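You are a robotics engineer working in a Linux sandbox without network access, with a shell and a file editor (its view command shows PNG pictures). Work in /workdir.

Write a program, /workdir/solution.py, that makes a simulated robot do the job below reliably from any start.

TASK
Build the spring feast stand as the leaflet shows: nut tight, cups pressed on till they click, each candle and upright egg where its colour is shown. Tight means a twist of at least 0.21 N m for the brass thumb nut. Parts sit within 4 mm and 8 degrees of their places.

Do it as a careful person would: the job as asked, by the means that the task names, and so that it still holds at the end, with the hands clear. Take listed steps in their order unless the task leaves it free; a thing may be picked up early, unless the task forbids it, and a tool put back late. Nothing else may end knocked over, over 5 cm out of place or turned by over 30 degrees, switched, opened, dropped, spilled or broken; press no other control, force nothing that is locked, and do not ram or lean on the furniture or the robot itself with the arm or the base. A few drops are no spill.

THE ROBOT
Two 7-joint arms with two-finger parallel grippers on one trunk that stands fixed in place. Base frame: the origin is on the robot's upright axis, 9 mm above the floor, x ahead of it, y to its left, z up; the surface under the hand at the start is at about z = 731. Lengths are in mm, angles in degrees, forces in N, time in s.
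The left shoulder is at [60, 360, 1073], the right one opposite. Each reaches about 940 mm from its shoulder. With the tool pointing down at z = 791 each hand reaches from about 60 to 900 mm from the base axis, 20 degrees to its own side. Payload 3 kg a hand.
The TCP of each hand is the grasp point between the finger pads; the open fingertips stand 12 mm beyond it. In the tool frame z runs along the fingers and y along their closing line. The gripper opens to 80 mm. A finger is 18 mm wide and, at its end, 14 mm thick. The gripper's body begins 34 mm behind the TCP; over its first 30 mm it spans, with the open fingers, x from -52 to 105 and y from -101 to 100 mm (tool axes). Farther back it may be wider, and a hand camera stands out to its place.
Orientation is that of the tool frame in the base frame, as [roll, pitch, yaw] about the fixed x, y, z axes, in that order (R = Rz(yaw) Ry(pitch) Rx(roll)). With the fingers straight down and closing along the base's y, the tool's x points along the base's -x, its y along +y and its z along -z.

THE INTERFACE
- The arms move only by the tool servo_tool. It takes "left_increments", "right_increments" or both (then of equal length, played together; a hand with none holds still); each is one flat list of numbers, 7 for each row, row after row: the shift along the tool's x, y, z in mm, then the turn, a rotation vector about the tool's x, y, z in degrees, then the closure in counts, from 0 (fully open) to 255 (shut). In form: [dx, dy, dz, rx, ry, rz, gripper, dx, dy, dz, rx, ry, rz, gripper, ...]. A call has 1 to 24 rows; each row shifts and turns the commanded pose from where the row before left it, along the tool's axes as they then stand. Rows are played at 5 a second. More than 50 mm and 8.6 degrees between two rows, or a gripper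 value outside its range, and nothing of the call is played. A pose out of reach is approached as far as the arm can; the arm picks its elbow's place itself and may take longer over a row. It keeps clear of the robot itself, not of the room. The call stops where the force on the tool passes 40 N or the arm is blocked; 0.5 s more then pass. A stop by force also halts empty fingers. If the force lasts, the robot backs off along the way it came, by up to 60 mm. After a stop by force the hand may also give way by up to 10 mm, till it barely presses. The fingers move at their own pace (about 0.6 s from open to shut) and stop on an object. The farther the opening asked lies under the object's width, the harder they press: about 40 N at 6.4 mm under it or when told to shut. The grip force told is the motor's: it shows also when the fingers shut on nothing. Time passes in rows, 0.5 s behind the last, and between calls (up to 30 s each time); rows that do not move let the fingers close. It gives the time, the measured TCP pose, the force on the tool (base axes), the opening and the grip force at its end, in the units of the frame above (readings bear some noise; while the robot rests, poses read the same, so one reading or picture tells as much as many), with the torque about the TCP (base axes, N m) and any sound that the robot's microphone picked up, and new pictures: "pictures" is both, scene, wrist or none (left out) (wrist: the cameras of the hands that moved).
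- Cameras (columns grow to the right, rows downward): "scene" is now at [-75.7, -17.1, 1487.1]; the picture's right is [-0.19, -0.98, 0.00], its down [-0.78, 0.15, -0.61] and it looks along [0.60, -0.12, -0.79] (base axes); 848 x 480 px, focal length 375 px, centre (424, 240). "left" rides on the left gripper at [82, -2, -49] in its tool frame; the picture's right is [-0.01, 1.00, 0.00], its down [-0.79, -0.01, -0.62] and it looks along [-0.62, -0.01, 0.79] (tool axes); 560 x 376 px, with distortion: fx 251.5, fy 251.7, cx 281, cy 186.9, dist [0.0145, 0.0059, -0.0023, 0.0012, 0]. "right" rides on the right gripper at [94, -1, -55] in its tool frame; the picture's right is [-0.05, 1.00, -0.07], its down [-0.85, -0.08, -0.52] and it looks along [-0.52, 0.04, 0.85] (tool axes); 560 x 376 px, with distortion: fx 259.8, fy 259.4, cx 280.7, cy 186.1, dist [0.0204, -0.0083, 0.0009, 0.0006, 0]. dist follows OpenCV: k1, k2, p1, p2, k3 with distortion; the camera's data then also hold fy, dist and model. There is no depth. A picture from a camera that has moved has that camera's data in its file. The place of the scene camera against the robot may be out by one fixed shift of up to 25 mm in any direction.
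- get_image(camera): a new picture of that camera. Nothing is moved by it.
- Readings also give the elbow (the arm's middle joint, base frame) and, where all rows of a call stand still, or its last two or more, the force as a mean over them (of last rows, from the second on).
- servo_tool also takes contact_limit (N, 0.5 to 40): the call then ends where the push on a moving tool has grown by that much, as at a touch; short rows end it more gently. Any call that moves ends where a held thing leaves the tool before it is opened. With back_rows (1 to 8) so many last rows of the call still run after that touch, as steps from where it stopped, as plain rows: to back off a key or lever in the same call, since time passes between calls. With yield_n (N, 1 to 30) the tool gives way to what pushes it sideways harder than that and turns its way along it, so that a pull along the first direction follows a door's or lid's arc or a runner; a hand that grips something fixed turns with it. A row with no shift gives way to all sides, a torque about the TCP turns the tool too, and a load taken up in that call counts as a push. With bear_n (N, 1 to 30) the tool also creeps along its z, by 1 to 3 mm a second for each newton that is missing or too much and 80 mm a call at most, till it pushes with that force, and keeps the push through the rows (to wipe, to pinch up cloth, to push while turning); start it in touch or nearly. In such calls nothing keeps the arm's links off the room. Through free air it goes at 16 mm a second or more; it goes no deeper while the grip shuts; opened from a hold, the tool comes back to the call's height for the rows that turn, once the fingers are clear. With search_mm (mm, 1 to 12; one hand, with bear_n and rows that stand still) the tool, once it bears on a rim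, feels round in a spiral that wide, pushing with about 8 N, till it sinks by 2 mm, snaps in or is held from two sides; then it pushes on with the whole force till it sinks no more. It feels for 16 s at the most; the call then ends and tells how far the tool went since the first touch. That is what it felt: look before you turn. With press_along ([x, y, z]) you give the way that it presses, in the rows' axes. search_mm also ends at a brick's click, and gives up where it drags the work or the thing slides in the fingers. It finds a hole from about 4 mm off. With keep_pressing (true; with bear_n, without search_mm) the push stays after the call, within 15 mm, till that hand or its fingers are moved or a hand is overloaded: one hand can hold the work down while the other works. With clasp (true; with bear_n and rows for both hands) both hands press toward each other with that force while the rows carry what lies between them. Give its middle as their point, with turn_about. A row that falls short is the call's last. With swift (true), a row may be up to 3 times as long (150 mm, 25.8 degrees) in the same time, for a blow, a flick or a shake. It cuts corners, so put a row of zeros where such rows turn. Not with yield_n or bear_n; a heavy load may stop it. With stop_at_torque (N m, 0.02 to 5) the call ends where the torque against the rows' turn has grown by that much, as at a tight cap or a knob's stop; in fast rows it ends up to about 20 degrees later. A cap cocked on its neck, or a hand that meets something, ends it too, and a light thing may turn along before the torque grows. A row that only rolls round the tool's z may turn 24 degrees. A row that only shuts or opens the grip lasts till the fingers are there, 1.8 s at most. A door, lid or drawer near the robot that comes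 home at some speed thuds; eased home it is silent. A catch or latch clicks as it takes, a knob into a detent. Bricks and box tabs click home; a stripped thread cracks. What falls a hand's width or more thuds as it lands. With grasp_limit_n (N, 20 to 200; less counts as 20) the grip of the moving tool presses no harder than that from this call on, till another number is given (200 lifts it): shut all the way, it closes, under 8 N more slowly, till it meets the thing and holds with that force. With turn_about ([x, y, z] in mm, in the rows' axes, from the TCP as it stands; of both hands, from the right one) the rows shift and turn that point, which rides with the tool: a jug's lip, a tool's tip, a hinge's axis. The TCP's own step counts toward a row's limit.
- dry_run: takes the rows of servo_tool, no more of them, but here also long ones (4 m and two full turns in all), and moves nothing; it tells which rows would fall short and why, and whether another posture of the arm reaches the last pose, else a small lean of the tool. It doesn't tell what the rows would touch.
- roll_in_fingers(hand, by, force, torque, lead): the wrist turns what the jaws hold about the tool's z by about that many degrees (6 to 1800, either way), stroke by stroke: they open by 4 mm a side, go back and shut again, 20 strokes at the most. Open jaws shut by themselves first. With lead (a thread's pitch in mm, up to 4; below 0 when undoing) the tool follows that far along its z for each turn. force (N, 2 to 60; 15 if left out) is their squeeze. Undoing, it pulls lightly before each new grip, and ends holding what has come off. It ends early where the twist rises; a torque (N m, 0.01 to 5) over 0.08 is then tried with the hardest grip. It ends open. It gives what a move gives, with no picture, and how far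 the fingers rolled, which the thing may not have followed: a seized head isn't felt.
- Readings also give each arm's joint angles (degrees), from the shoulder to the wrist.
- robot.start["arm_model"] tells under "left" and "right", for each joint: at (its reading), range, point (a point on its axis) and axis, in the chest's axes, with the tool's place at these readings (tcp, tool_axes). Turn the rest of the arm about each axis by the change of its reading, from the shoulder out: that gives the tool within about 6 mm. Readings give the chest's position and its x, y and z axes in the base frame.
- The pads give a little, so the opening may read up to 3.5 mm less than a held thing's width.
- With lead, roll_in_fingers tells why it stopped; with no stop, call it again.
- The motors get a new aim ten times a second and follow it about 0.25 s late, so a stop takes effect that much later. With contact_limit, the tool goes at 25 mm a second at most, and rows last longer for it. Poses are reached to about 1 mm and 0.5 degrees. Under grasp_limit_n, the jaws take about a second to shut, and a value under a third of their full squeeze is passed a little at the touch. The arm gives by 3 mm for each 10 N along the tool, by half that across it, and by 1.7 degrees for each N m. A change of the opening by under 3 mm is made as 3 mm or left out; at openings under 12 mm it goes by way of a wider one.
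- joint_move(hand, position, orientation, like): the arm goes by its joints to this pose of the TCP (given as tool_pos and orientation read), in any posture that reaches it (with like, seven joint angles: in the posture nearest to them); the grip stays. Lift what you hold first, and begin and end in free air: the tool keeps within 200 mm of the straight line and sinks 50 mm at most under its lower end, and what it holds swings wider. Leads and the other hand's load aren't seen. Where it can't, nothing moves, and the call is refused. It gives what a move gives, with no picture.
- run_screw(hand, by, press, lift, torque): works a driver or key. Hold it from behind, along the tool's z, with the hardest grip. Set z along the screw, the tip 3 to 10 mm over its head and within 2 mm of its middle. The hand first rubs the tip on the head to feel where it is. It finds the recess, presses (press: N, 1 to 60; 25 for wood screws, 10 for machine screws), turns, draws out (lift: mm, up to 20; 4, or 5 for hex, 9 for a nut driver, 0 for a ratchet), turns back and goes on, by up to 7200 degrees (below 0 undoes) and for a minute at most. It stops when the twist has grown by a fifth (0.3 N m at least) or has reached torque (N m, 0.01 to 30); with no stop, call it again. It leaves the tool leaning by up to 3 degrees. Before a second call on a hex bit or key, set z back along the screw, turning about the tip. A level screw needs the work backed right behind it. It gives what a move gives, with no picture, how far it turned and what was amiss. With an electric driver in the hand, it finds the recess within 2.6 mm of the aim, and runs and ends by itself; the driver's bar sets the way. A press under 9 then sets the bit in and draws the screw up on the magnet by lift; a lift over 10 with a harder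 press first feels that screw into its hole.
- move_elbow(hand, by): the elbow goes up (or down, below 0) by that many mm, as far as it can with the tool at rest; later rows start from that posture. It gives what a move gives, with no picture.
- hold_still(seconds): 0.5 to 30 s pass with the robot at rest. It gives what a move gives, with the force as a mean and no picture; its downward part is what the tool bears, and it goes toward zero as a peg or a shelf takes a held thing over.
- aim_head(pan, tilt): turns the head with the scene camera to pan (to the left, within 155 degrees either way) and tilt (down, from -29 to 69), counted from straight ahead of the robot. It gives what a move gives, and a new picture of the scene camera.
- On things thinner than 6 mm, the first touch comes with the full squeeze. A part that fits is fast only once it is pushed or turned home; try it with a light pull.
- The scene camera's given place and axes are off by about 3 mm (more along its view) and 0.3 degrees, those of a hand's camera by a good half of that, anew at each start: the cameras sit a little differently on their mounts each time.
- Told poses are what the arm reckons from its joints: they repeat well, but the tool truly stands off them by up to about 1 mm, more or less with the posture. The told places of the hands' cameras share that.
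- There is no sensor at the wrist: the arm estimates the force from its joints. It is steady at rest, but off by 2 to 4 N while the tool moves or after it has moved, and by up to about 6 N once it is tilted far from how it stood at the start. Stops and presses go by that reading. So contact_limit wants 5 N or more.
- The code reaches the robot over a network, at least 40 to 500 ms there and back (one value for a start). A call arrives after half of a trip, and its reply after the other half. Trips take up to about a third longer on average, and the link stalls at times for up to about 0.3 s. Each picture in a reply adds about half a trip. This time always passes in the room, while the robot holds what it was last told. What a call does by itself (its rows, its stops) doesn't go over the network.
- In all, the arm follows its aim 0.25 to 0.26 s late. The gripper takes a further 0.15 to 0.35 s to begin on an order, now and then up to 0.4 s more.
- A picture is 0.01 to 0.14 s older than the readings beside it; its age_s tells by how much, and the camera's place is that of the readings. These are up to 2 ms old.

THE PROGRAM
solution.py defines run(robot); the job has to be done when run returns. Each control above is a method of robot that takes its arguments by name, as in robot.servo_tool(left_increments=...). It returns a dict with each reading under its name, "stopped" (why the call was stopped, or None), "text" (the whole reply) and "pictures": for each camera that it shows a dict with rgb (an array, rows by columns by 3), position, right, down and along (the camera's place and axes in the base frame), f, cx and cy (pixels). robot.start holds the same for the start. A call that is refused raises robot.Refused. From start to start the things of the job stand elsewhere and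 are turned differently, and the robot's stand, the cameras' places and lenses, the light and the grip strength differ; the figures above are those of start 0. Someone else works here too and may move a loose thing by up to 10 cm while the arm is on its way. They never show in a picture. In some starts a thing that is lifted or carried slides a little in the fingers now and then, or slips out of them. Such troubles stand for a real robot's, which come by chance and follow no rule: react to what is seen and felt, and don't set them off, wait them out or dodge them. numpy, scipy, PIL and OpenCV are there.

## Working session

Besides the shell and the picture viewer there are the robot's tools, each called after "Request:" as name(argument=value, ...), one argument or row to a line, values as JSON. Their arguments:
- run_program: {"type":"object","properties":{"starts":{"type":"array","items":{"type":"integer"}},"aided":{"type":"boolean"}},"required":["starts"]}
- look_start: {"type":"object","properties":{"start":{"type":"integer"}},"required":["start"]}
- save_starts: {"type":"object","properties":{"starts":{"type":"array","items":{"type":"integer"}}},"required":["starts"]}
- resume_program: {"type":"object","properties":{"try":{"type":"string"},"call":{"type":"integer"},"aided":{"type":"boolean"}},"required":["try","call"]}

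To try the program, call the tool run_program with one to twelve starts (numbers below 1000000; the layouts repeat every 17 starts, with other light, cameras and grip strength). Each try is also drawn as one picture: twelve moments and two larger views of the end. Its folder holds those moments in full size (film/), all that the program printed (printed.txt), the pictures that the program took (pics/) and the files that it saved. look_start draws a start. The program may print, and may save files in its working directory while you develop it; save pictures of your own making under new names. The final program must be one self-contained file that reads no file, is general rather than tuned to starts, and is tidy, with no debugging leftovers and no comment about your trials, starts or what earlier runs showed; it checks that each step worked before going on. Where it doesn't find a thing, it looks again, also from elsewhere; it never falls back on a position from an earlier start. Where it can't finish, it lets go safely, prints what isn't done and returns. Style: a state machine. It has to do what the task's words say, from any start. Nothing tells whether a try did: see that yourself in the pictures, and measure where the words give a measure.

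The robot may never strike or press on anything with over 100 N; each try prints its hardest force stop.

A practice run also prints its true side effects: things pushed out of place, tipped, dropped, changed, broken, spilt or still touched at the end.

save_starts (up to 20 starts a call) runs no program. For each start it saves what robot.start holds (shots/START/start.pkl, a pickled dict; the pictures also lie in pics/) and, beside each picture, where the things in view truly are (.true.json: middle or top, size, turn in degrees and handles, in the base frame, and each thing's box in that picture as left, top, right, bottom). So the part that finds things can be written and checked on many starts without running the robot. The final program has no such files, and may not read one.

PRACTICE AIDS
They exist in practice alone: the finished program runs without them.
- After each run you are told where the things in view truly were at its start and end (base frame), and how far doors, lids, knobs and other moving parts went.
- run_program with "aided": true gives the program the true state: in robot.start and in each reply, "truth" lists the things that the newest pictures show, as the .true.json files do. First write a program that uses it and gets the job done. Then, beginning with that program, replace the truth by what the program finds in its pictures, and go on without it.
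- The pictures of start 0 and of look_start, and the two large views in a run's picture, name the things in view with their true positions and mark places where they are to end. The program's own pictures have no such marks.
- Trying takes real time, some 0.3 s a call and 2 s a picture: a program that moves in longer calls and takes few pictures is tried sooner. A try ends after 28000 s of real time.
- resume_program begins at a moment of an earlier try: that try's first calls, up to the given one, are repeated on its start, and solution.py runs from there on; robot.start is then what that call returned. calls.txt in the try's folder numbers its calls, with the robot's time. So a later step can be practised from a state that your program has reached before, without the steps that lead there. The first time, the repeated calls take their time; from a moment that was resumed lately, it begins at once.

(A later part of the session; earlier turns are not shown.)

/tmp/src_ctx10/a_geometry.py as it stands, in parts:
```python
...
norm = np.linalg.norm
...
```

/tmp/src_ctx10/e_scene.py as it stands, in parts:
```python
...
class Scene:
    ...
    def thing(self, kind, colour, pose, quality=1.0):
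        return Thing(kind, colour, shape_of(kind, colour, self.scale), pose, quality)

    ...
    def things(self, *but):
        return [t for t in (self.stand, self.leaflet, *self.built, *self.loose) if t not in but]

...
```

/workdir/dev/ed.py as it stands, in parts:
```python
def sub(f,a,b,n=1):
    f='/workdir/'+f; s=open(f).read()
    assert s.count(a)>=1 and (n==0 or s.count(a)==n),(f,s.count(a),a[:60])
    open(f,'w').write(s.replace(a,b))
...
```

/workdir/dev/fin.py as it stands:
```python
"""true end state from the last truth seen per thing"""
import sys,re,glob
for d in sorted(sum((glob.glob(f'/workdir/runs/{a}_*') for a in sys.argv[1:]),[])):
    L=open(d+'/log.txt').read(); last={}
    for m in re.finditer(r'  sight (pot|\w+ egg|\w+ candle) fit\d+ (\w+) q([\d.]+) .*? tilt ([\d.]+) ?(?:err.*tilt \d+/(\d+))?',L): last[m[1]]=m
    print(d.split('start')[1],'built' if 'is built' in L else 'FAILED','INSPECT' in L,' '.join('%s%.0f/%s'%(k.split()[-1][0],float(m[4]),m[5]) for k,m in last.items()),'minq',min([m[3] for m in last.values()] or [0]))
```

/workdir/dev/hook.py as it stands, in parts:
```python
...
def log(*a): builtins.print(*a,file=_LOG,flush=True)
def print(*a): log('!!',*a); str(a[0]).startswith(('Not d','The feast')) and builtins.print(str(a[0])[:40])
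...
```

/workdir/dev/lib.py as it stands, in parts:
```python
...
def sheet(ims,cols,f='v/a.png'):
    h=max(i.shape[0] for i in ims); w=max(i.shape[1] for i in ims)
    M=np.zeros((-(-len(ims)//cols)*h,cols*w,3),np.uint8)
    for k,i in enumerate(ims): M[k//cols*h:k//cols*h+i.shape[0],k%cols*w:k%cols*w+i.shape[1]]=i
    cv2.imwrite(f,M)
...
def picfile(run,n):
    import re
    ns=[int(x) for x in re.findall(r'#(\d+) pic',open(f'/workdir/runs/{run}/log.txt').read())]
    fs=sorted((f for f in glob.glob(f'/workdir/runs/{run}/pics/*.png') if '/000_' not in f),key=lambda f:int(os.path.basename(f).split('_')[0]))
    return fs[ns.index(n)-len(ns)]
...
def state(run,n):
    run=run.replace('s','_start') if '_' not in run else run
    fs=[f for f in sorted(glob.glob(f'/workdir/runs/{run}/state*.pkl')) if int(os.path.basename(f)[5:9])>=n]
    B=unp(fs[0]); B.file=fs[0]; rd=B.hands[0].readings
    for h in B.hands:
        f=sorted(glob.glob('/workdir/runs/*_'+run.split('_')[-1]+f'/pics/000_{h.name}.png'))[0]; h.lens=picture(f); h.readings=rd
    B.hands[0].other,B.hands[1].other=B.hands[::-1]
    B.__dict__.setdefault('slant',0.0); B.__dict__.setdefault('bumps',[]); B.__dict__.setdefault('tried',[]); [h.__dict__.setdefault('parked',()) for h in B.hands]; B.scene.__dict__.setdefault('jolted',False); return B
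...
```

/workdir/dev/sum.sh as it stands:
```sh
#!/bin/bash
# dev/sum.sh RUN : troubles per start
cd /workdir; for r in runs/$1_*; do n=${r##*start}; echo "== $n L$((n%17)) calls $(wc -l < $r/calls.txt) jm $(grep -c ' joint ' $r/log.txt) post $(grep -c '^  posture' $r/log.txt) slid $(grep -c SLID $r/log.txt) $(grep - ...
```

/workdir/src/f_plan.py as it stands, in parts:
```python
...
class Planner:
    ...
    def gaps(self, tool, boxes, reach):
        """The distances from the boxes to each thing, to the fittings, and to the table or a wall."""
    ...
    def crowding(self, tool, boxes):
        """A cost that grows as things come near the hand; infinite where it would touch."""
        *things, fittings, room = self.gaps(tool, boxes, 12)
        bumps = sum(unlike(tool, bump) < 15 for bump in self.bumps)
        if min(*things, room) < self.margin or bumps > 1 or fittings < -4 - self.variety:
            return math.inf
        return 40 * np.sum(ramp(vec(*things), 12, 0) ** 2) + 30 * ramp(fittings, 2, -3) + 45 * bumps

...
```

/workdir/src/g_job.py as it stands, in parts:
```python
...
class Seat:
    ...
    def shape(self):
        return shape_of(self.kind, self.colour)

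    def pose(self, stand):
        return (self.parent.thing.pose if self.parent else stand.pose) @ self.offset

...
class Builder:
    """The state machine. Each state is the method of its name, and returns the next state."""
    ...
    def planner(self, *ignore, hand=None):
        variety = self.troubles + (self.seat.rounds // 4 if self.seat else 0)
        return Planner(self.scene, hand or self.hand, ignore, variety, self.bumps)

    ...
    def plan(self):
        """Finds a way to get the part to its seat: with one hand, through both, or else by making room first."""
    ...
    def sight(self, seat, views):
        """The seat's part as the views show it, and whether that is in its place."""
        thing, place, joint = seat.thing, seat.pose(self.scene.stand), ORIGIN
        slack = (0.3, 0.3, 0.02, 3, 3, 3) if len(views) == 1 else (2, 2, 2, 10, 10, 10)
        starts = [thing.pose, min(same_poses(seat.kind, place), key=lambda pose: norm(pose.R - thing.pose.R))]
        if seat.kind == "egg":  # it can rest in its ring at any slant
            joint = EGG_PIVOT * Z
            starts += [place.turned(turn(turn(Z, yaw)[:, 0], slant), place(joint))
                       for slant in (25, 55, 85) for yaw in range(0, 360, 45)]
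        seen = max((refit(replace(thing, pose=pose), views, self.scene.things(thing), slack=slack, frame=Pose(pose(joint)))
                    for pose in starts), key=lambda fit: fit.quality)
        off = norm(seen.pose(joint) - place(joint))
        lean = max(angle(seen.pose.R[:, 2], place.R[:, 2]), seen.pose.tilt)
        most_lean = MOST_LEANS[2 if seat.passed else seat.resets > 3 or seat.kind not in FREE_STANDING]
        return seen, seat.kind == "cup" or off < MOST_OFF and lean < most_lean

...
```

```bash
cd /workdir; dev/sum.sh 040; for f in runs/040*/log.txt; do echo $f $(grep "twist top" $f | awk '{printf "%s ",$6}') $(grep roll_ $f | sed 's/.*twist at.*/Y/;s/.*roll_.*/n/' | tr -d '\n'); done; grep -n "stopped" runs/040_start91/log.txt | grep -v "contac=\|roll_" | cut -c1-220
```

```text
== 101 L16 calls 805 jm 1 post 0 slid 0  2 SET_ASIDE    twist top 856.40 over seat -1.94  
1 The red egg sits askew, and is set anew.
1 The pot sits askew, and is set anew.
== 105 L3 calls 770 jm 5 post 6 slid 1  4 SET_ASIDE    twist top 863.70 over seat -0.16  
1 pick (blue egg): the blue egg slipped out of the fingers
2 set_aside (cup): there is no room to put the part down
== 107 L5 calls 773 jm 2 post 0 slid 0  1 HAND_OVER 1 SET_ASIDE    twist top 875.20 over seat -0.13  
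== 91 L6 calls 751 jm 2 post 0 slid 0  2 SET_ASIDE    twist top 870.60 over seat -0.33  
1 read_leaflet (start): the stand is not where it was
== 92 L7 calls 731 jm 2 post 0 slid 0  2 SET_ASIDE    twist top 876.20 over seat -0.50  
1 locate (nut): the part is not where it was
== 94 L9 calls 797 jm 1 post 0 slid 1  1 HAND_OVER    twist top 862.70 over seat -0.57  
3 pick (arm): the hand met something on its way to the part
1 align (arm): there is no room to put the part down
== 95 L10 calls 788 jm 2 post 0 slid 0  3 SET_ASIDE    twist top 862.50 over seat -0.44  
2 locate (nut): the part is not where it was
== 97 L12 calls 772 jm 2 post 0 slid 0  1 HAND_OVER 2 SET_ASIDE    twist top 862.50 over seat -0.51  
runs/040_start101/log.txt 3.26 1.06 0.56 -0.14 -0.84 -1.44 -1.94 -1.94 nY
runs/040_start105/log.txt 3.94 2.04 1.24 0.44 0.04 -0.06 -0.16 nnnn
runs/040_start107/log.txt 6.27 4.07 2.17 0.67 -0.13 -0.13 -0.13 -0.13 nnnY
runs/040_start91/log.txt 4.07 2.37 1.07 0.37 -0.43 -0.33 -0.33 nY
runs/040_start92/log.txt 3.70 1.90 1.20 0.30 -0.20 -0.30 -0.50 nnnn
runs/040_start94/log.txt 4.53 2.73 1.43 0.83 0.43 -0.47 -0.27 -0.47 -0.57 nnY
runs/040_start95/log.txt 5.86 3.76 1.86 1.36 0.46 -0.14 -0.84 -0.44 Y
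runs/040_start97/log.txt 5.59 3.39 1.59 0.69 0.19 -0.51 -0.31 -0.51 nnY
621:   #439 l servo 24 bear_n=12.0 (552.1 -94.7 869.8) F(-0 0 -0) M -0.04 w 25.0 j3 38 j7 -113 {'stopped': 'stopped in row 20 (left hand): the force on the to'}
```

View /workdir/runs/040_start91/film.png

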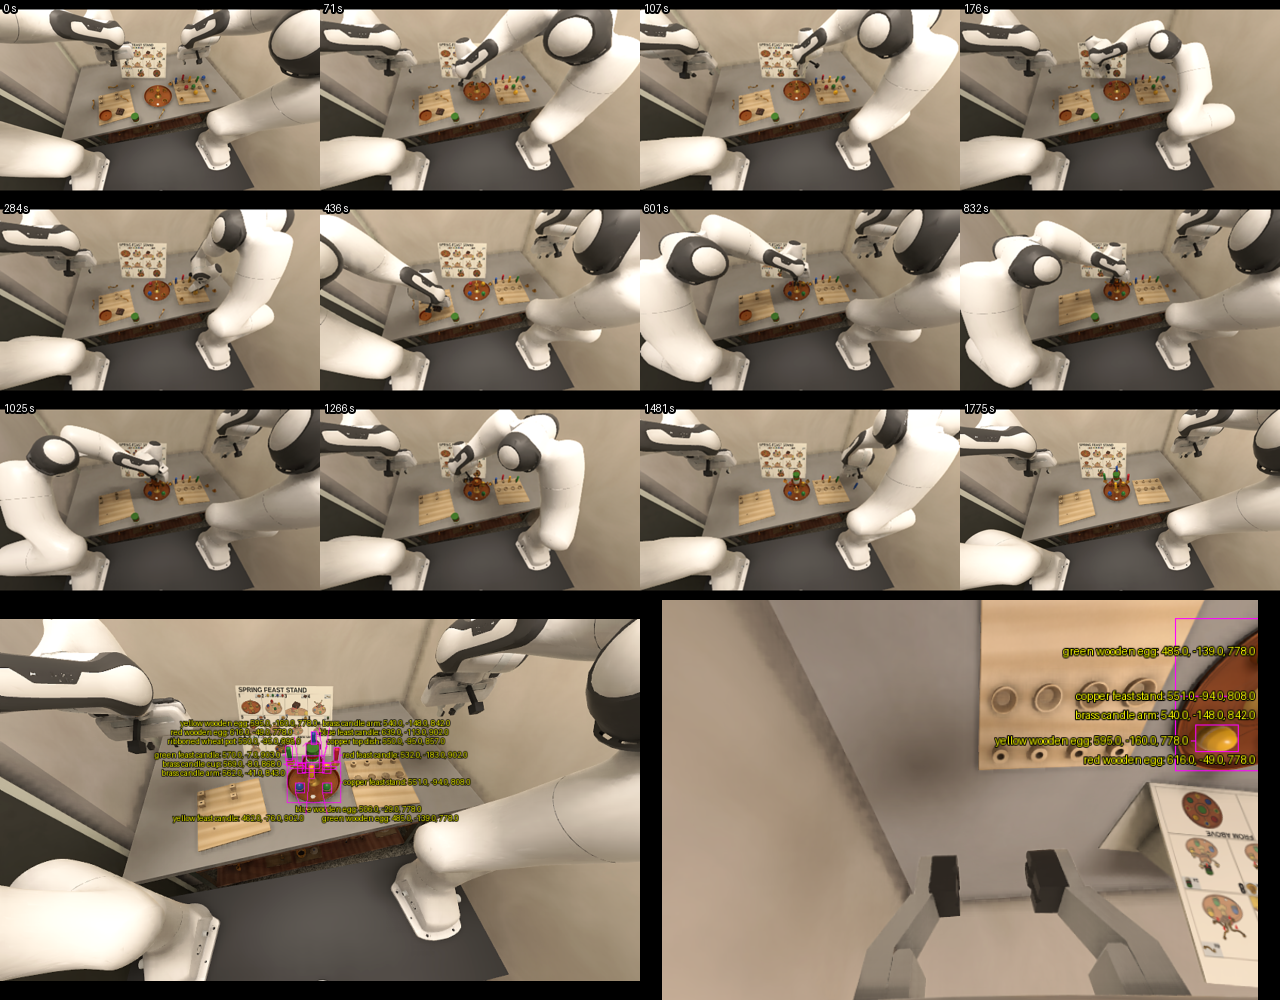

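```bash
cd /workdir; sed -n 604,640p runs/040_start91/log.txt | cut -c1-200 | sed 's/ j3.*j7/ j7/'; cat runs/040_start91/printed.txt
```

```text
   #423 l servo 2 (552.0 -94.4 872.5) F(-0 -1 -0) M 0.02 w 34.9 j7 21 
   #424 l servo 1 grasp_=200 (551.9 -94.6 872.7) F(-1 -2 -0) M 0.0 w 25.0 j7 21 
   #425 l servo 24 bear_n=12.0 (552.5 -95.1 870.2) F(0 2 13) M 0.15 w 25.0 j7 -162 
   #426 l servo 2 (552.5 -95.1 870.2) F(4 -2 2) M 0.15 w 25.0 j7 -162 
   #427 l servo 1 (551.4 -94.8 869.3) F(0 -1 0) M -0.01 w 34.9 j7 -162 
   #428 l servo 3 (551.6 -94.2 884.6) F(0 0 -2) M -0.17 w 34.9 j7 -163 
   #429 l servo 1 (551.5 -94.3 884.6) F(0 -0 -2) M -0.16 w 14.0 j7 -163 
   #430 l servo 15 contac=6.5 (551.3 -94.5 882.7) F(0 -2 -1) M -0.13 w 14.0 j7 -163 {'stopped': 'stopped in row 10 (left hand): the force on the to'}
   #431 l servo 8 bear_n=6.5 (551.4 -94.7 882.6) F(-1 0 5) M -0.12 w 14.0 j7 -163 
   #432 l servo 1 (551.4 -94.7 882.6) F(0 -1 1) M -0.13 w 14.0 j7 -163 
   #433 l servo 1 (551.4 -94.4 884.5) F(1 -0 -2) M -0.15 w 14.0 j7 -163 
   #434 l servo 1 (551.4 -94.4 884.6) F(1 -1 -2) M -0.15 w 34.9 j7 -163 
  twist top 870.60 over seat -0.33 
   #435 l servo 1 (551.4 -94.4 884.6) F(0 -1 -2) M -0.15 w 34.9 j7 -163 
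   #436 l servo 14 (551.9 -94.6 884.5) F(-0 0 -2) M -0.07 w 34.9 j7 21 
   #437 l servo 2 (551.3 -94.8 872.6) F(-1 0 -0) M 0.05 w 34.9 j7 21 
   #438 l servo 1 grasp_=200 (551.2 -94.7 872.5) F(-0 1 -0) M -0.05 w 25.0 j7 21 
   #439 l servo 24 bear_n=12.0 (552.1 -94.7 869.8) F(-0 0 -0) M -0.04 w 25.0 j7 -113 {'stopped': 'stopped in row 20 (left hand): the force on the to'}
   #440 l servo 1 (552.1 -94.7 869.8) F(-0 0 -0) M -0.05 w 35.1 j7 -113 
   #441 l servo 3 (552.3 -94.6 884.5) F(1 -1 -1) M -0.16 w 35.1 j7 -113 
   #442 l servo 1 (552.1 -94.8 884.4) F(1 -1 -1) M -0.16 w 14.0 j7 -113 
   #443 l servo 15 contac=6.5 (551.9 -94.8 882.6) F(1 -1 -2) M -0.09 w 14.0 j7 -113 {'stopped': 'stopped in row 10 (left hand): the force on the to'}
   #444 l servo 8 bear_n=6.5 (552.1 -95.1 882.6) F(-1 1 6) M -0.08 w 14.2 j7 -113 
   #445 l servo 1 (552.1 -95.1 882.6) F(1 -1 1) M -0.13 w 14.0 j7 -113 
   #446 l servo 1 (552.2 -95.0 884.5) F(0 -1 -2) M -0.13 w 14.0 j7 -113 
   #447 l servo 1 (552.2 -95.1 884.6) F(0 -1 -2) M -0.13 w 35.1 j7 -113 
  twist top 870.60 over seat -0.33 
   #448 l servo 1 (551.3 -94.9 884.7) F(0 -2 -2) M -0.14 w 35.1 j7 -113 
   #449 l servo 14 (551.5 -94.3 885.5) F(0 -2 -0) M 0.01 w 35.1 j7 70 
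   #450 l servo 2 (551.2 -94.3 872.1) F(-1 -1 -1) M 0.03 w 35.1 j7 69 
   #451 l servo 1 grasp_=200 (551.5 -94.5 872.5) F(1 -2 -1) M -0.06 w 25.0 j7 70 
   #452 l roll_ 0 by=6 force=30 torque=0.23 lead=1.25 (551.5 -94.3 872.5) F(-0 -2 -2) M 0.08 w 39.8 j7 64 {'fingers rolled': '6.0', 'strokes': '1'}
   #453 l roll_ 0 by=6 force=30 torque=0.23 lead=1.25 (551.1 -94.4 872.4) F(1 -0 -2) M -0.05 w 38.5 j7 59 {'stopped': 'the twist at the wrist rose to the torque asked fo', 'fingers rolled': '0.0'
RELEASE nut #453 t1572
   #454 l servo 1 (551.1 -94.5 872.4) F(1 -0 -2) M -0.06 w 34.6 j7 59 
   #455 l servo 6 (550.9 -94.5 911.9) F(-1 -1 -2) M -0.14 w 34.6 j7 59 
VERIFY nut #455 t1576
The feast stand is built.
```

```bash
cd /workdir && python3 dev/fin.py 040 | cut -c1-220; for s in 101 105 94; do echo "== $s"; grep -nE -B3 "^!! (The pot|The red|pick|set_aside|align)" runs/040_start$s/log.txt | grep -v " pic$" | cut -c1-190 | sed 's/ j3.*j7/ j7/'; done
```

```text
101 built True e3/None e1/None e2/None e6/None p0/None c2/None c2/None c3/None c3/None minq 0.57
105 built True e2/None e2/None e1/None e4/None p0/None c1/None c2/None c2/None c2/None minq 0.68
107 built True e1/None e4/None e2/None e2/None p0/None c1/None c2/None c2/None c2/None minq 0.70
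91 built True e3/None e2/None e2/None e3/None p1/None c2/None c2/None c2/None c3/None minq 0.70
92 built True e2/None e1/None e1/None e2/None p0/None c2/None c2/None c1/None c2/None minq 0.71
94 built True e1/None e1/None e2/None e4/None p0/None c2/None c2/None c2/None c2/None minq 0.73
95 built True e1/None e1/None e1/None e0/None p0/None c2/None c2/None c2/None c2/None minq 0.74
97 built True e2/None e2/None e1/None e2/None p0/None c2/None c2/None c2/None c2/None minq 0.73
== 101
124-  fit7 r132 [85, 87, 89] d (0.0 0.6 -0.0) rot (0.0 0.0 0.2) sup 0.69 len 3900
125-  sight red egg fit8 False q0.80 off (-11.4 8.5 7.9) ideal (-11.4 8.5 7.9) tilt 46.4 
126:!! The red egg sits askew, and is set anew.
--
915-  fit84 r132 [629, 631] d (0.1 -0.1 0.0) rot (0.0 0.0 -0.0) sup 0.69 len 1614
916-  sight pot fit85 False q0.79 off (0.5 -0.1 -3.5) ideal (0.5 -0.1 -3.5) tilt 0.2 
917:!! The pot sits askew, and is set anew.
== 105
92-   #66 r servo 1 grasp_=35 (304.1 -234.8 761.9) F(0 -0 3) M 0.09 w 37.4 j7 4 
94-   #68 r servo 8 (304.3 -234.7 800.2) F(0 -0 -1) M 0.02 w 0.0 j7 -7 {'stopped': 'stopped in row 7 (right hand): the held thing left'}
95:!! pick (blue egg): the blue egg slipped out of the fingers
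--
827-SET_ASIDE cup #578 t1727
829-  hold cup ref 577 q 0.82 0.89 prior 
830:!! set_aside (cup): there is no room to put the part down
--
835-   #581 l servo 5 (479.6 397.1 1064.8) F(1 -3 -1) M 0.01 w 35.2 j7 1 
837-  hold cup ref 577 q 0.82 0.89 prior 
838:!! set_aside (cup): there is no room to put the part down
== 94
369-  fit39 r44 [241] d (-0.0 -0.1 0.0) rot (0.5 0.0 0.0) sup 0.87 len 728
370-   #242 l servo 11 contac=9.0 (636.9 43.5 762.0) F(1 -0 2) M -0.01 w 30.9 j7 -106 {'stopped': 'stopped in row 11 (left hand): the force on the to'}
371:!! pick (arm): the hand met something on its way to the part
--
388-  fit40 r44 [252] d (0.0 0.1 -0.2) rot (0.4 0.3 -0.3) sup 0.79 len 768
389-   #253 l servo 13 contac=9.0 (641.2 44.0 760.1) F(1 -2 2) M -0.04 w 30.9 j7 -120 {'stopped': 'stopped in row 13 (left hand): the force on the to'}
390:!! pick (arm): the hand met something on its way to the part
--
409-  fit41 r44 [265] d (-0.3 0.1 0.1) rot (-0.1 -0.2 0.1) sup 0.88 len 728
410-   #266 l servo 11 contac=9.0 (638.7 44.4 761.4) F(2 1 1) M -0.24 w 38.7 j7 -109 {'stopped': 'stopped in row 11 (left hand): the force on the to'}
411:!! pick (arm): the hand met something on its way to the part
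--
458-ALIGN arm #302 t862
459-   #303 r servo 17 (478.3 -600.2 1072.4) F(1 0 1) M -0.03 w 29.1 j7 -24 
460:!! align (arm): there is no room to put the part down
```

```bash
cd /workdir && python3 - <<'E'
import glob,re,numpy as np,collections
np.set_printoptions(linewidth=200,precision=1,suppress=True)
D=collections.defaultdict(list)
for f in glob.glob('/workdir/runs/03[258]_*/log.txt')+glob.glob('/workdir/runs/040_*/log.txt'):
    for m in re.finditer(r'sight (?:\w+ )?(\w+) fit\d+ (\w+) q([\d.]+) off \((.*?)\) .*? tilt ([\d.]+)',open(f).read()):
        if float(m.group(3))>0.35 and float(m.group(5))<9: D[m.group(1)].append([*map(float,m.group(4).split()),float(m.group(5))])
for k,v in D.items():
    v=np.array(v); print(k,len(v),'xy',np.percentile(np.hypot(v[:,0],v[:,1]),[50,95,100]),'z',np.percentile(v[:,2],[0,5,50,95,100]),'tilt',np.percentile(v[:,3],[50,95,100]))
E
grep -nE "^  = arm|^!!|^HAND_OVER|^ALIGN arm" runs/040_start94/log.txt | cut -c1-130; cat > /tmp/t1.py <<'E'
exec(open('/workdir/dev/lib.py').read())
ims=[]
for n in (242,253,266):
    B=state('040s94',n); h=B.hand; pl=B.planner(B.thing); g=pl.gaps(h.pose,pl.boxes,30); T=B.scene.things(B.thing)
    print(n,h.pose.p,B.option.tool.p,B.scene.z,B.thing.pose(B.thing.shape.vertices)[:,2].min(),[(str(T[k]) if k<len(T) else k-len(g),round(x,1)) for k,x in enumerate(g) if x<30])
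    ims.append(cv2.imread(picfile('040_start94',n-1))[::-1,::-1])
sheet(ims[:2],2)
E
python3 /tmp/t1.py
```

```text
egg 294 xy [1.2 3.4 5.2] z [-1.9 -0.8  0.1  1.4  2.7] tilt [2.  6.8 8.5]
hub 37 xy [0.4 0.7 1.9] z [-1.6 -0.9  0.   1.2  2.6] tilt [0.4 1.  1.3]
arm 151 xy [0.4 1.4 2.9] z [-3.2 -0.9  0.   1.1  3.4] tilt [2.8 5.5 6.4]
dish 36 xy [0.7 1.2 1.3] z [-2.4 -1.2  0.   0.3  2.6] tilt [0.3 0.6 0.9]
nut 34 xy [0.5 0.8 0.8] z [-1.9 -1.4 -0.3  0.8  1.6] tilt [1.2 2.8 3.5]
cup 138 xy [0.5 1.3 3. ] z [-4.3 -2.   0.   0.   0.5] tilt [2.6 5.7 8. ]
pot 70 xy [0.8 1.7 2.2] z [-3.5 -2.5 -1.4 -0.3  2.4] tilt [0.4 1.  1.4]
candle 288 xy [0.4 2.  4.1] z [-2.6 -0.9  0.   1.3  3. ] tilt [2.5 3.7 7.9]
252:  = arm (713.1 -23.6 753.4) tilt 6.8 q 0.90  | ALIGN cost 33 lean 7 spin -66
262:ALIGN arm #178 t531
289:  = arm (364.9 26.4 752.5) tilt 6.6 q 0.91  | ALIGN cost 46 lean 7 spin -89
299:ALIGN arm #200 t585
326:  = arm (815.7 234.3 753.1) tilt 6.6 q 0.86  | ALIGN cost 39 lean 7 spin -45
336:ALIGN arm #222 t638
363:  = arm (674.4 56.0 745.5) tilt 89.2 q 0.83  | HAND_OVER cost 150 lean 10 spin -172
371:!! pick (arm): the hand met something on its way to the part
383:  = arm (674.4 55.9 745.4) tilt 89.0 q 0.83  | HAND_OVER cost 180 lean 4 spin -171
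390:!! pick (arm): the hand met something on its way to the part
403:  = arm (674.7 55.8 745.7) tilt 90.5 q 0.82  | HAND_OVER cost 202 lean 11 spin -172
411:!! pick (arm): the hand met something on its way to the part
425:  = arm (674.1 55.7 745.9) tilt 90.0 q 0.77  | HAND_OVER cost 246 lean 5 spin -172
437:HAND_OVER arm #284 t815
458:ALIGN arm #302 t862
460:!! align (arm): there is no room to put the part down
469:ALIGN arm #309 t895
1171:!! The feast stand is built.
242 [636.9  43.5 762. ] [638.93  44.05 756.76] 740.8918448832925 739.5741834746846 [('red egg', np.float64(25.3)), ('pot', np.float64(29.6)), (-2, np.float64(0.9)), (-1, np.float64(8.6))]
253 [641.2  44.  760.1] [641.02  44.12 754.06] 740.8918448832925 739.7809520574441 [(-2, np.float64(0.2)), (-1, np.float64(7.3))]
266 [638.7  44.4 761.4] [639.1   43.72 756.63] 740.8918448832925 739.931526875314 [('red egg', np.float64(23.8)), ('pot', np.float64(28.8)), (-2, np.float64(0.4)), (-1, np.float64(7.6))]
```

View /workdir/v/a.png

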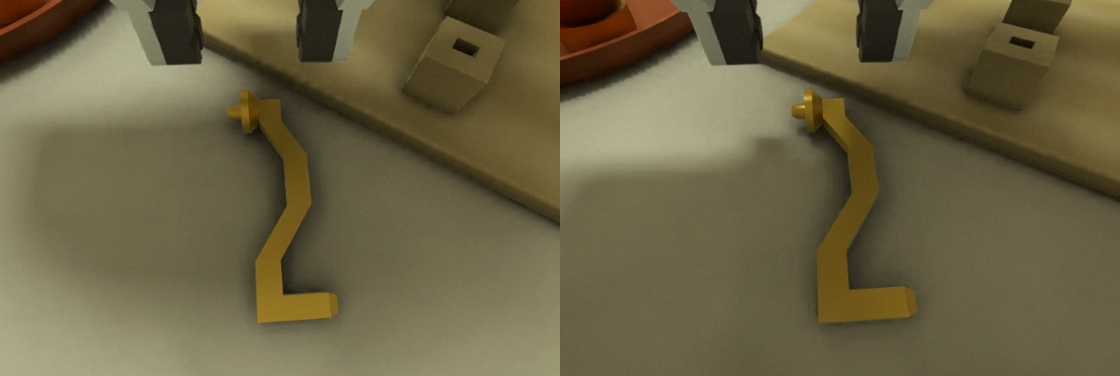

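```bash
cd /workdir && cat > /tmp/e1.py <<'E'
exec(open('/workdir/dev/ed.py').read())
sub('src/f_plan.py','''        if min(*things, room) < self.margin or bumps > 1 or fittings < -4 - self.variety:
''','''        doubt = max(4 + self.variety - 4 * len(self.bumps), 1)  # the fittings are known roughly, till a bump bears them out
        if min(*things, room) < self.margin or bumps > 1 or fittings < -doubt:
''')
sub('src/g_job.py','''        off = norm(seen.pose(joint) - place(joint))
''','''        off = norm((seen.pose(joint) - place(joint)) * (1, 1, 0.65))  # heights are known less well
''')
E
python3 /tmp/e1.py; cat > /tmp/t1.py <<'E'
exec(open('/workdir/dev/lib.py').read())
Builder.use=lambda s,h:setattr(s,'hand',h)
for run,n in (('040s94',248),('038s96',303)):
    B=state(run,n); t0=time.time(); r=B.plan(); print(B.file,B.troubles,len(B.bumps),r,B.errand,B.hand.name,B.thing,B.option.cost,B.option.tool.p,time.time()-t0)
E
python3 /tmp/t1.py; cat src/a_geometry.py
```

```text
/workdir/runs/040_start94/state0249_plan.pkl 1 1 State.PICK State.SET_ASIDE left arm 108.06782563505968 [669.63  63.   753.55] 2.9789652824401855
/workdir/runs/038_start96/state0303_plan.pkl 1 1 State.PICK State.SET_ASIDE left nut 53.46256964801075 [599.15 264.66 759.05] 3.7440805435180664
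"""Builds the spring feast stand that the leaflet shows.

Every part has a geometric model, which is fitted to pictures from the hand cameras.
Grasps and paths are planned against the fitted scene, and a state machine takes the
leaflet's steps in order, checking each by sight and touch. Units: mm, degrees, N.
"""
import itertools
import math
from contextlib import suppress
from dataclasses import dataclass, replace
from enum import Enum, auto
from functools import cached_property, lru_cache

import cv2
import numpy as np
from scipy.optimize import least_squares, minimize
from scipy.spatial import ConvexHull, cKDTree
from scipy.spatial.transform import Rotation

# ---------------------------------------------------------------- geometry

X, Y, Z = np.eye(3)
ORIGIN = np.zeros(3)
norm = np.linalg.norm


def vec(*values):
    return np.array(values, float)


def unit(v):
    return v / np.maximum(norm(v, axis=-1, keepdims=True), 1e-12)


def turn(axis, degrees=1.0):
    """The rotation matrix of the rotation vector axis * degrees."""
    return cv2.Rodrigues(np.radians(np.asarray(axis, float) * degrees))[0]


def turn_vector(R):
    return Rotation.from_matrix(R).as_rotvec(degrees=True)


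def angle(a, b):
    return math.degrees(math.acos(np.clip(unit(a) @ unit(b), -1, 1)))


def swing(a, b):
    """The shortest rotation vector that takes direction a to direction b."""
    return unit(np.cross(a, b) + 1e-9 * X) * angle(a, b)


def heading(v):
    return math.degrees(math.atan2(v[1], v[0]))


def wrap(degrees, period=360):
    return (degrees + period / 2) % period - period / 2


def flat(v):
    return v * vec(1, 1, 0)


def ramp(x, zero, one):
    return np.clip((x - zero) / (one - zero), 0, 1)


class Pose:
    """A rigid transform. Calling it maps points; @ chains two of them."""

    def __init__(self, p=ORIGIN, R=np.eye(3)):
        self.p, self.R = np.array(p, float), np.array(R, float)

    def __call__(self, points):
        return np.asarray(points, float) @ self.R.T + self.p

    def __matmul__(self, other):
        return Pose(self(other.p), self.R @ other.R)

    @property
    def inverse(self):
        return Pose(-self.p @ self.R, self.R.T)

    @property
    def tilt(self):
        return angle(self.R[:, 2], Z)

    @property
    def yaw(self):
        return heading(self.R[:, 0])

    def local(self, points):
        return (points - self.p) @ self.R

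    def shifted(self, by):
        return Pose(self.p + by, self.R)

    def turned(self, R, about):
        return Pose(about + R @ (self.p - about), R @ self.R)


def level(p, yaw=0.0):
    return Pose(p, turn(Z, yaw))


DOWN = np.diag([-1.0, 1.0, -1.0])
```

```bash
cd /workdir && cat src/b_shapes.py; cat mk
```

```text
# ---------------------------------------------------------------- shapes


class Solid:
    """A convex body of one colour."""

    def __init__(self, vertices, colour):
        self.vertices, self.colour = np.asarray(vertices, float), colour
        self.centre = (self.vertices.min(0) + self.vertices.max(0)) / 2
        self.radius = norm(self.vertices - self.centre, axis=1).max()

    @cached_property
    def hull(self):
        return ConvexHull(self.vertices)

    @cached_property
    def planes(self):
        return np.unique(self.hull.equations.round(4), axis=0)

    def entry(self, eye, rays, margin=0.0):
        """How far along each ray from the eye the body begins (inf where it is missed)."""
        depth = np.full(len(rays), np.inf)
        way = self.centre - eye
        near = way @ way - np.maximum(rays @ way, 0) ** 2 < (self.radius + margin) ** 2
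        if near.any():
            slope = rays[near] @ self.planes[:, :3].T + 1e-12
            t = (margin - self.planes[:, 3] - self.planes[:, :3] @ eye) / slope
            first, last = np.where(slope < 0, t, 0).max(1), np.where(slope > 0, t, np.inf).min(1)
            depth[near] = np.where(first < last, first, np.inf)
        return depth

    def surface(self, spacing):
        """Points all over the body's faces."""
        points = []
        for face in self.vertices[self.hull.simplices]:
            sides = norm(np.roll(face, 1, 0) - np.roll(face, -1, 0), axis=1)
            a, b, c = np.roll(face, -sides.argmin(), 0)
            u, v = (np.linspace(0, 1, math.ceil(s / spacing) + 1) for s in (sides.max(), sides.min()))
            points.append((a + u[:, None, None] * (b + v[:, None] * (c - b) - a)).reshape(-1, 3))
        return thin(np.vstack(points), spacing / 2)


def thin(points, cell):
    return points[np.unique(np.round(points / cell), axis=0, return_index=True)[1]]


@dataclass
class Mark:
    """A closed edge drawn on a surface; it has the colour on its left, seen against facing."""
    points: np.ndarray
    facing: np.ndarray
    colour: str


def circle(radius, z, n=32, at=ORIGIN):
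    a = np.arange(n) * 2 * np.pi / n
    radius *= 1 + (np.pi / n) ** 2 / 4
    return np.column_stack([radius * np.cos(a), radius * np.sin(a), np.full(n, float(z))]) + at


def rectangle(x0, x1, y0, y1, z):
    return vec([x0, y0, z], [x1, y0, z], [x1, y1, z], [x0, y1, z])


def lathe(profile, colour, n=32, at=ORIGIN):
    return Solid(np.vstack([circle(r, z, n, at) for r, z in profile]), colour)


def wall(profile, colour, n, at=ORIGIN):
    """A ring with this cross-section, as n convex segments."""
    rings = np.array([circle(r, z, n, at) for r, z in profile])
    return [Solid(np.vstack([rings[:, i - 1], rings[:, i]]), colour) for i in range(n)]


def block(x0, x1, y0, y1, z0, z1, colour):
    return Solid(np.vstack([rectangle(x0, x1, y0, y1, z) for z in (z0, z1)]), colour)


def prism(outline, thickness, colour):
    return Solid([(x, side * thickness / 2, z) for x, z in outline for side in (-1, 1)], colour)


def patch(points, colour, facing=Z):
    points = points if facing[2] > 0 else points[::-1]
    return Mark(points, np.tile(facing, (len(points), 1)), colour)


def band(lower, upper, colour):
    rings = circle(*lower), circle(*upper)[::-1]
    return [Mark(ring, unit(flat(ring)), colour) for ring in rings]


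class Shape:
    """A thing's model: outline solids as it is seen, bulk solids as it takes up room."""

    def __init__(self, outline, marks=(), bulk=None, spacing=3.0):
        self.outline, self.marks, self.bulk, self.spacing = outline, marks, bulk or outline, spacing
        self.vertices = np.vstack([s.vertices for s in self.bulk])
        self.centre = (self.vertices.min(0) + self.vertices.max(0)) / 2
        self.radius = norm(self.vertices - self.centre, axis=1).max()

    def scaled(self, scale):
        outline, bulk = ([Solid(s.vertices * scale, s.colour) for s in solids]
                         for solids in (self.outline, self.bulk))
        marks = [Mark(m.points * scale, m.facing, m.colour) for m in self.marks]
        return Shape(outline, marks, bulk, self.spacing)

    @cached_property
    def cloud(self):
        return np.vstack([s.surface(self.spacing) for s in self.bulk])

    @cached_property
    def core(self):
        """A few points spread through the coloured parts, a little under their surface."""
        points = np.vstack([s.centre + 0.75 * (s.surface(self.spacing) - s.centre)
                            for s in self.outline if s.colour != "white"])
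        return points[np.random.default_rng(0).permutation(len(points))[:60]]

    @cached_property
    def colours(self):
        return sorted({s.colour for s in self.outline} - {"white"})

    @cached_property
    def pale_parts(self):
        return [Shape([s]) for s in self.outline if s.colour == "white"]

    def contains(self, points, margin=0.0):
        return np.any([(points @ s.planes[:, :3].T + s.planes[:, 3]).max(-1) < margin for s in self.bulk], axis=0)


# Nominal sizes; the whole set shares one scale, which is measured on the stand.
TRAY_RADIUS, TRAY_RIM, TRAY_FLOOR = 124.1, 14.4, 4.0
RING_CIRCLE, RING_TOP, EGG_SEAT = 84.7, 16.4, 5.3
STAR_CIRCLE = 90.0
FLANGE_TOP, ROD_TOP, ROD_RADIUS = 82.4, 129.6, 3.8
HUB_HALF, HUB_HEIGHT, SOCKET_CIRCLE = 25.5, 20.0, 17.1
ARM_THICKNESS, ARM_TOP, TENON_LENGTH, ARM_REACH, DISC_TOP, PEG_TOP = 5.0, 9.0, 18.0, 76.2, 12.4, 18.3
DISH_HEIGHT, DISH_FLOOR, DISH_RADIUS = 27.7, 14.8, 46.2
NUT_HEIGHT, NUT_BOSS, NUT_RADIUS = 13.4, 3.6, 14.0
CUP_HEIGHT, CUP_FLOOR, CUP_RADIUS = 29.9, 10.0, 9.8
POT_HEIGHT, POT_RADIUS = 86.8, 26.2
CANDLE_HEIGHT, CANDLE_RADIUS = 84.0, 9.8
EGG_HEIGHT, EGG_RADIUS, EGG_WAIST, EGG_PIVOT = 51.7, 19.2, 23.0, 19.0
QUARTERS = [turn(Z, 90 * k) for k in range(4)]
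RING_PLACES = [turn(Z, 45 + 90 * k) @ (RING_CIRCLE * X) for k in range(4)]
COLOURS = ("red", "green", "blue", "yellow")


def post_shape():
    return Shape([lathe([(12.5, 73), (16.7, 78.3), (16.7, FLANGE_TOP)], "brass"),
                  block(-5.9, 5.9, -5.9, 5.9, FLANGE_TOP, 99, "brass"),
                  lathe([(ROD_RADIUS, 99), (ROD_RADIUS, ROD_TOP)], "brass", 16)])


def stand_shape():
    """The stand's x axis points from the white star through the post."""
    post = post_shape().outline
    stem = [lathe([(31, TRAY_FLOOR), (10, 19)], "brass", 16), lathe([(10, 19), (16, 43), (9, 73)], "brass", 16)]
    tray = [lathe([(121, 0), (TRAY_RADIUS, TRAY_RIM - 1), (TRAY_RADIUS, TRAY_RIM)], "copper", 96)]
    bulk = [lathe([(121, 0), (121, TRAY_FLOOR)], "copper")] + post + stem
    bulk += wall([(117, TRAY_FLOOR), (121, 0), (TRAY_RADIUS, TRAY_RIM), (121, TRAY_RIM)], "copper", 32)
    marks = [patch(circle(10.5, TRAY_FLOOR, 16, -STAR_CIRCLE * X), "white")]
    for at in RING_PLACES:
        bulk += wall([(11, TRAY_FLOOR), (14, TRAY_FLOOR), (20.2, RING_TOP), (17.7, RING_TOP)], "brass", 10, at)
        marks += [patch(circle(20.2, RING_TOP, 32, at), "light"), patch(circle(17.7, RING_TOP, 32, at), "dark")]
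    return Shape(tray + post, marks, bulk, 5.0)


def egg_shape(colour):
    profile = [(4.8, 0.2), (9.2, 2.8), (13.05, 6.4), (16, 11), (17.85, 16.4), (18.5, 22.2), (18.05, 28.4),
               (16.8, 34.3), (14.75, 39.7), (12.05, 44.3), (8.85, 47.9), (5.3, 50.5), (1.7, EGG_HEIGHT)]
    return Shape([lathe(profile, colour, 24)], band((19.6, 24.2), (19.2, 28.2), "light"))


def hub_shape():
    holes = [rectangle(-6.4, 6.4, -6.4, 6.4, 0)]
    holes += [rectangle(SOCKET_CIRCLE - 4.2, SOCKET_CIRCLE + 4.2, -2.9, 2.9, 0) @ R.T for R in QUARTERS]
    marks = [patch(hole + HUB_HEIGHT * Z, "dark") for hole in holes] + [patch(hole, "dark", -Z) for hole in holes]
    return Shape([block(-HUB_HALF, HUB_HALF, -HUB_HALF, HUB_HALF, 0, HUB_HEIGHT, "walnut")], marks)


def arm_shape():
    """The origin is where the tenon leaves the hub; x runs out to the peg."""
    upper = [(-4.05, ARM_TOP), (15.8, ARM_TOP), (35.2, -3.55), (54.9, -3.55), (69.3, 5.1), (80.3, 5.1)]
    lower = [(-4.05, 0), (15.6, 0), (35.2, -12.5), (55, -12.5), (69.8, -3.5), (80.3, -3.5)]
    bar = [prism(upper[i:i + 2] + lower[i:i + 2], ARM_THICKNESS, "brass") for i in range(5)]
    tenon = [(side * x, z) for x, z in ((4.05, 0), (4.05, 2.5 - TENON_LENGTH), (2.75, -TENON_LENGTH)) for side in (-1, 1)]
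    at = ARM_REACH * X
    head = [lathe([(4, 3.7), (8.7, 9.1), (8.7, DISC_TOP)], "brass", 24, at),
            lathe([(3.1, DISC_TOP), (3.1, PEG_TOP - 2), (1.8, PEG_TOP)], "brass", 12, at)]
    return Shape(bar + [prism(tenon, ARM_THICKNESS, "brass")] + head)


def dish_shape():
    boss = lathe([(11, 0), (11, 12)], "copper", 16)
    bulk = [boss, lathe([(43, 11), (43, DISH_FLOOR - 0.5)], "copper")]
    bulk += wall([(40.5, DISH_FLOOR), (43, 11), (DISH_RADIUS, DISH_HEIGHT), (43.2, DISH_HEIGHT)], "copper", 20)
    marks = [patch(circle(4.1, DISH_FLOOR, 16), "dark"), patch(circle(43.2, DISH_HEIGHT, 48), "dark")]
    return Shape([boss, lathe([(43, 11), (DISH_RADIUS, DISH_HEIGHT)], "copper", 48)], marks, bulk)


def nut_shape():
    marks = [patch(circle(4.25, NUT_HEIGHT, 16), "dark"), patch(circle(4.25, 0, 16), "dark", -Z)]
    return Shape([lathe([(NUT_RADIUS, NUT_BOSS), (NUT_RADIUS, NUT_HEIGHT)], "brass"),
                  lathe([(8, 0), (8, NUT_BOSS)], "brass", 16)], marks)


def cup_shape():
    return Shape([lathe([(CUP_RADIUS, 0), (CUP_RADIUS, CUP_HEIGHT)], "brass"),
                  lathe([(CUP_RADIUS, 7.5), (18.55, 10), (18.55, 11.4)], "brass")],
                 [patch(circle(7.5, CUP_HEIGHT), "dark")])


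def pot_shape():
    ribbon = (POT_RADIUS, 51.9), (POT_RADIUS, 63.3)
    return Shape([lathe([(25.5, 0), (27.8, 18), (27.5, 36.5)], "white"), lathe([(25.8, 36.5), ribbon[0]], "green"),
                  lathe(ribbon, "red"), lathe([ribbon[1], (26.6, POT_HEIGHT)], "green")], band(*ribbon, "red"))


def candle_shape(colour):
    return Shape([lathe([(4.7, 0), (5.9, 1.5), (5.9, 21.9)], colour, 24),
                  lathe([(5.9, 21.9), (CANDLE_RADIUS, 25.9), (CANDLE_RADIUS, 76.5), (1.5, CANDLE_HEIGHT)], colour, 24)])


BUILDERS = {"stand": stand_shape, "post": post_shape, "egg": egg_shape, "hub": hub_shape, "arm": arm_shape,
            "dish": dish_shape, "nut": nut_shape, "cup": cup_shape, "pot": pot_shape, "candle": candle_shape}


@lru_cache(maxsize=None)
def shape_of(kind, colour=None, scale=1.0):
    return (BUILDERS[kind](colour) if colour else BUILDERS[kind]()).scaled(scale)


@lru_cache(maxsize=None)
def fingers_shape(opening):
    """The palm and both fingers in the tool's frame."""
    solids = [block(-21, 21, -102, 102, -45, -33, "finger")]
    for side in (-1, 1):
        for section, half in (([(0, 12), (14, 12), (14, -6.5), (0, -6.5)], 9),
                              ([(8, -6.5), (14, -6.5), (26, -27), (26, -36), (8, -36)], 10.5)):
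            solids.append(Solid([(x, side * (opening / 2 + y), z) for y, z in section for x in (-half, half)], "finger"))
    return Shape(solids)


#!/bin/bash
# ./mk final | ./mk [extra python line]
cd /workdir
if [ "$1" = final ]; then cat src/*.py > solution.py; else cat src/*.py dev/hook.py > solution.py; echo "$1" >> solution.py; fi
python3 -m py_compile solution.py
```

```bash
cd /workdir && python3 dev/fin.py 038 | cut -c1-100; python3 - <<'E'
import glob,re,numpy as np
P=[]
for f in glob.glob('/workdir/runs/03[678]_*/log.txt'):
    for m in re.finditer(r'sight (\w+) egg fit\d+ (\w+) q([\d.]+) .*? tilt ([\d.]+) err.*?tilt \d+/(\d+)',open(f).read()):
        if 3<max(float(m.group(4)),int(m.group(5)))<16: P.append((float(m.group(4)),int(m.group(5)),m.group(1)[0]))
print(sorted(P))
E
./mk final; python3 - <<'E'
import ast,re,collections
s=open('/workdir/solution.py').read(); t=ast.parse(s)
words=collections.Counter(re.findall(r'[A-Za-z_]\w*',s))
names=set()
for n in ast.walk(t):
    if isinstance(n,(ast.FunctionDef,ast.ClassDef)): names.add(n.name)
    if isinstance(n,ast.Name) and isinstance(n.ctx,ast.Store): names.add(n.id)
    if isinstance(n,ast.Attribute) and isinstance(n.ctx,ast.Store): names.add(n.attr)
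    if isinstance(n,ast.alias): names.add(n.asname or n.name)
    if isinstance(n,ast.arg): names.add(n.arg)
print('once:',[n for n in names if words[n]<2])
for f in ast.walk(t):
    if isinstance(f,ast.FunctionDef):
        st={n.id for n in ast.walk(f) if isinstance(n,ast.Name) and isinstance(n.ctx,ast.Store)}|{a.arg for a in f.args.args}; ld={n.id for n in ast.walk(f) if isinstance(n,ast.Name) and isinstance(n.ctx,ast.Load)}
        if st-ld-{'_'}: print(f.name,st-ld)
L=[len(l) for l in s.split('\n')]; print(len(L),max(L),sum(l>120 for l in L),sum(l>130 for l in L))
E
```

```text
100 built True e2/0 e1/0 e3/0 e3/0 p1/0 c2/2 c2/2 c2/2 c2/2 minq 0.63
85 built True e1/0 e6/3 e1/0 e5/0 p0/0 c2/2 c3/2 c2/2 c3/2 minq 0.68
86 built True e2/1 e3/2 e2/1 e3/0 p0/0 c2/2 c2/2 c1/1 c2/2 minq 0.78
87 built True e2/1 e1/0 e1/0 e2/0 p0/0 c2/2 c2/2 c2/2 c2/2 minq 0.67
88 FAILED False e1/1 e2/1 e1/1 e4/1 minq 0.74
89 built True e1/0 e2/1 e1/0 e2/0 p1/0 c2/2 c3/2 c2/2 c3/2 minq 0.74
93 built True e3/0 e4/0 e2/1 e2/1 p0/0 c3/2 c2/2 c2/2 c2/2 minq 0.70
96 built True e2/1 e1/0 e2/1 e3/0 p0/0 c2/2 c3/2 c2/2 c2/2 minq 0.72
98 built True e3/1 e3/3 e2/0 e3/0 p1/0 c2/2 c2/2 c1/1 c3/2 minq 0.72
99 built True e2/0 e2/0 e2/0 e1/0 p0/0 c1/1 c2/1 c2/1 c2/2 minq 0.70
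[(1.1, 4, 'b'), (2.3, 5, 'r'), (2.6, 4, 'g'), (3.1, 0, 'g'), (3.1, 0, 'r'), (3.1, 0, 'y'), (3.1, 2, 'b'), (3.2, 2, 'r'), (3.3, 0, 'y'), (3.3, 1, 'b'), (3.3, 1, 'y'), (3.3, 2, 'g'), (3.3, 2, 'y'), (3.4, 1, 'g'), (3.4, 2, 'b'), (3.4, 2, 'r'), (3.4, 3, 'b'), (3.5, 1, 'y'), (3.5, 5, 'y'), (3.7, 0, 'r'), (3.9, 0, 'y'), (3.9, 1, 'r'), (4.0, 0, 'y'), (4.0, 3, 'r'), (4.2, 0, 'y'), (4.2, 4, 'b'), (4.3, 0, 'r'), (4.4, 4, 'r'), (4.5, 0, 'y'), (4.8, 1, 'g'), (4.8, 1, 'y'), (4.8, 4, 'r'), (4.9, 0, 'y'), (4.9, 3, 'r'), (4.9, 4, 'b'), (5.0, 0, 'b'), (5.0, 4, 'g'), (5.1, 3, 'r'), (5.2, 2, 'r'), (5.8, 3, 'b'), (6.1, 3, 'r'), (6.3, 5, 'r'), (6.5, 1, 'y'), (6.5, 4, 'b'), (6.7, 1, 'y'), (6.8, 3, 'r'), (7.5, 3, 'y'), (7.8, 8, 'r')]
once: ['insert', '__iter__', 'survey', 'hand_over', 'release', 'inspect', 'choose', 'tighten', 'verify', '__matmul__', 'finish', 'recover', 'search', 'plan', 'locate', '__call__', 'align', 'read_leaflet']
let_go {'self'}
2441 140 53 5
```

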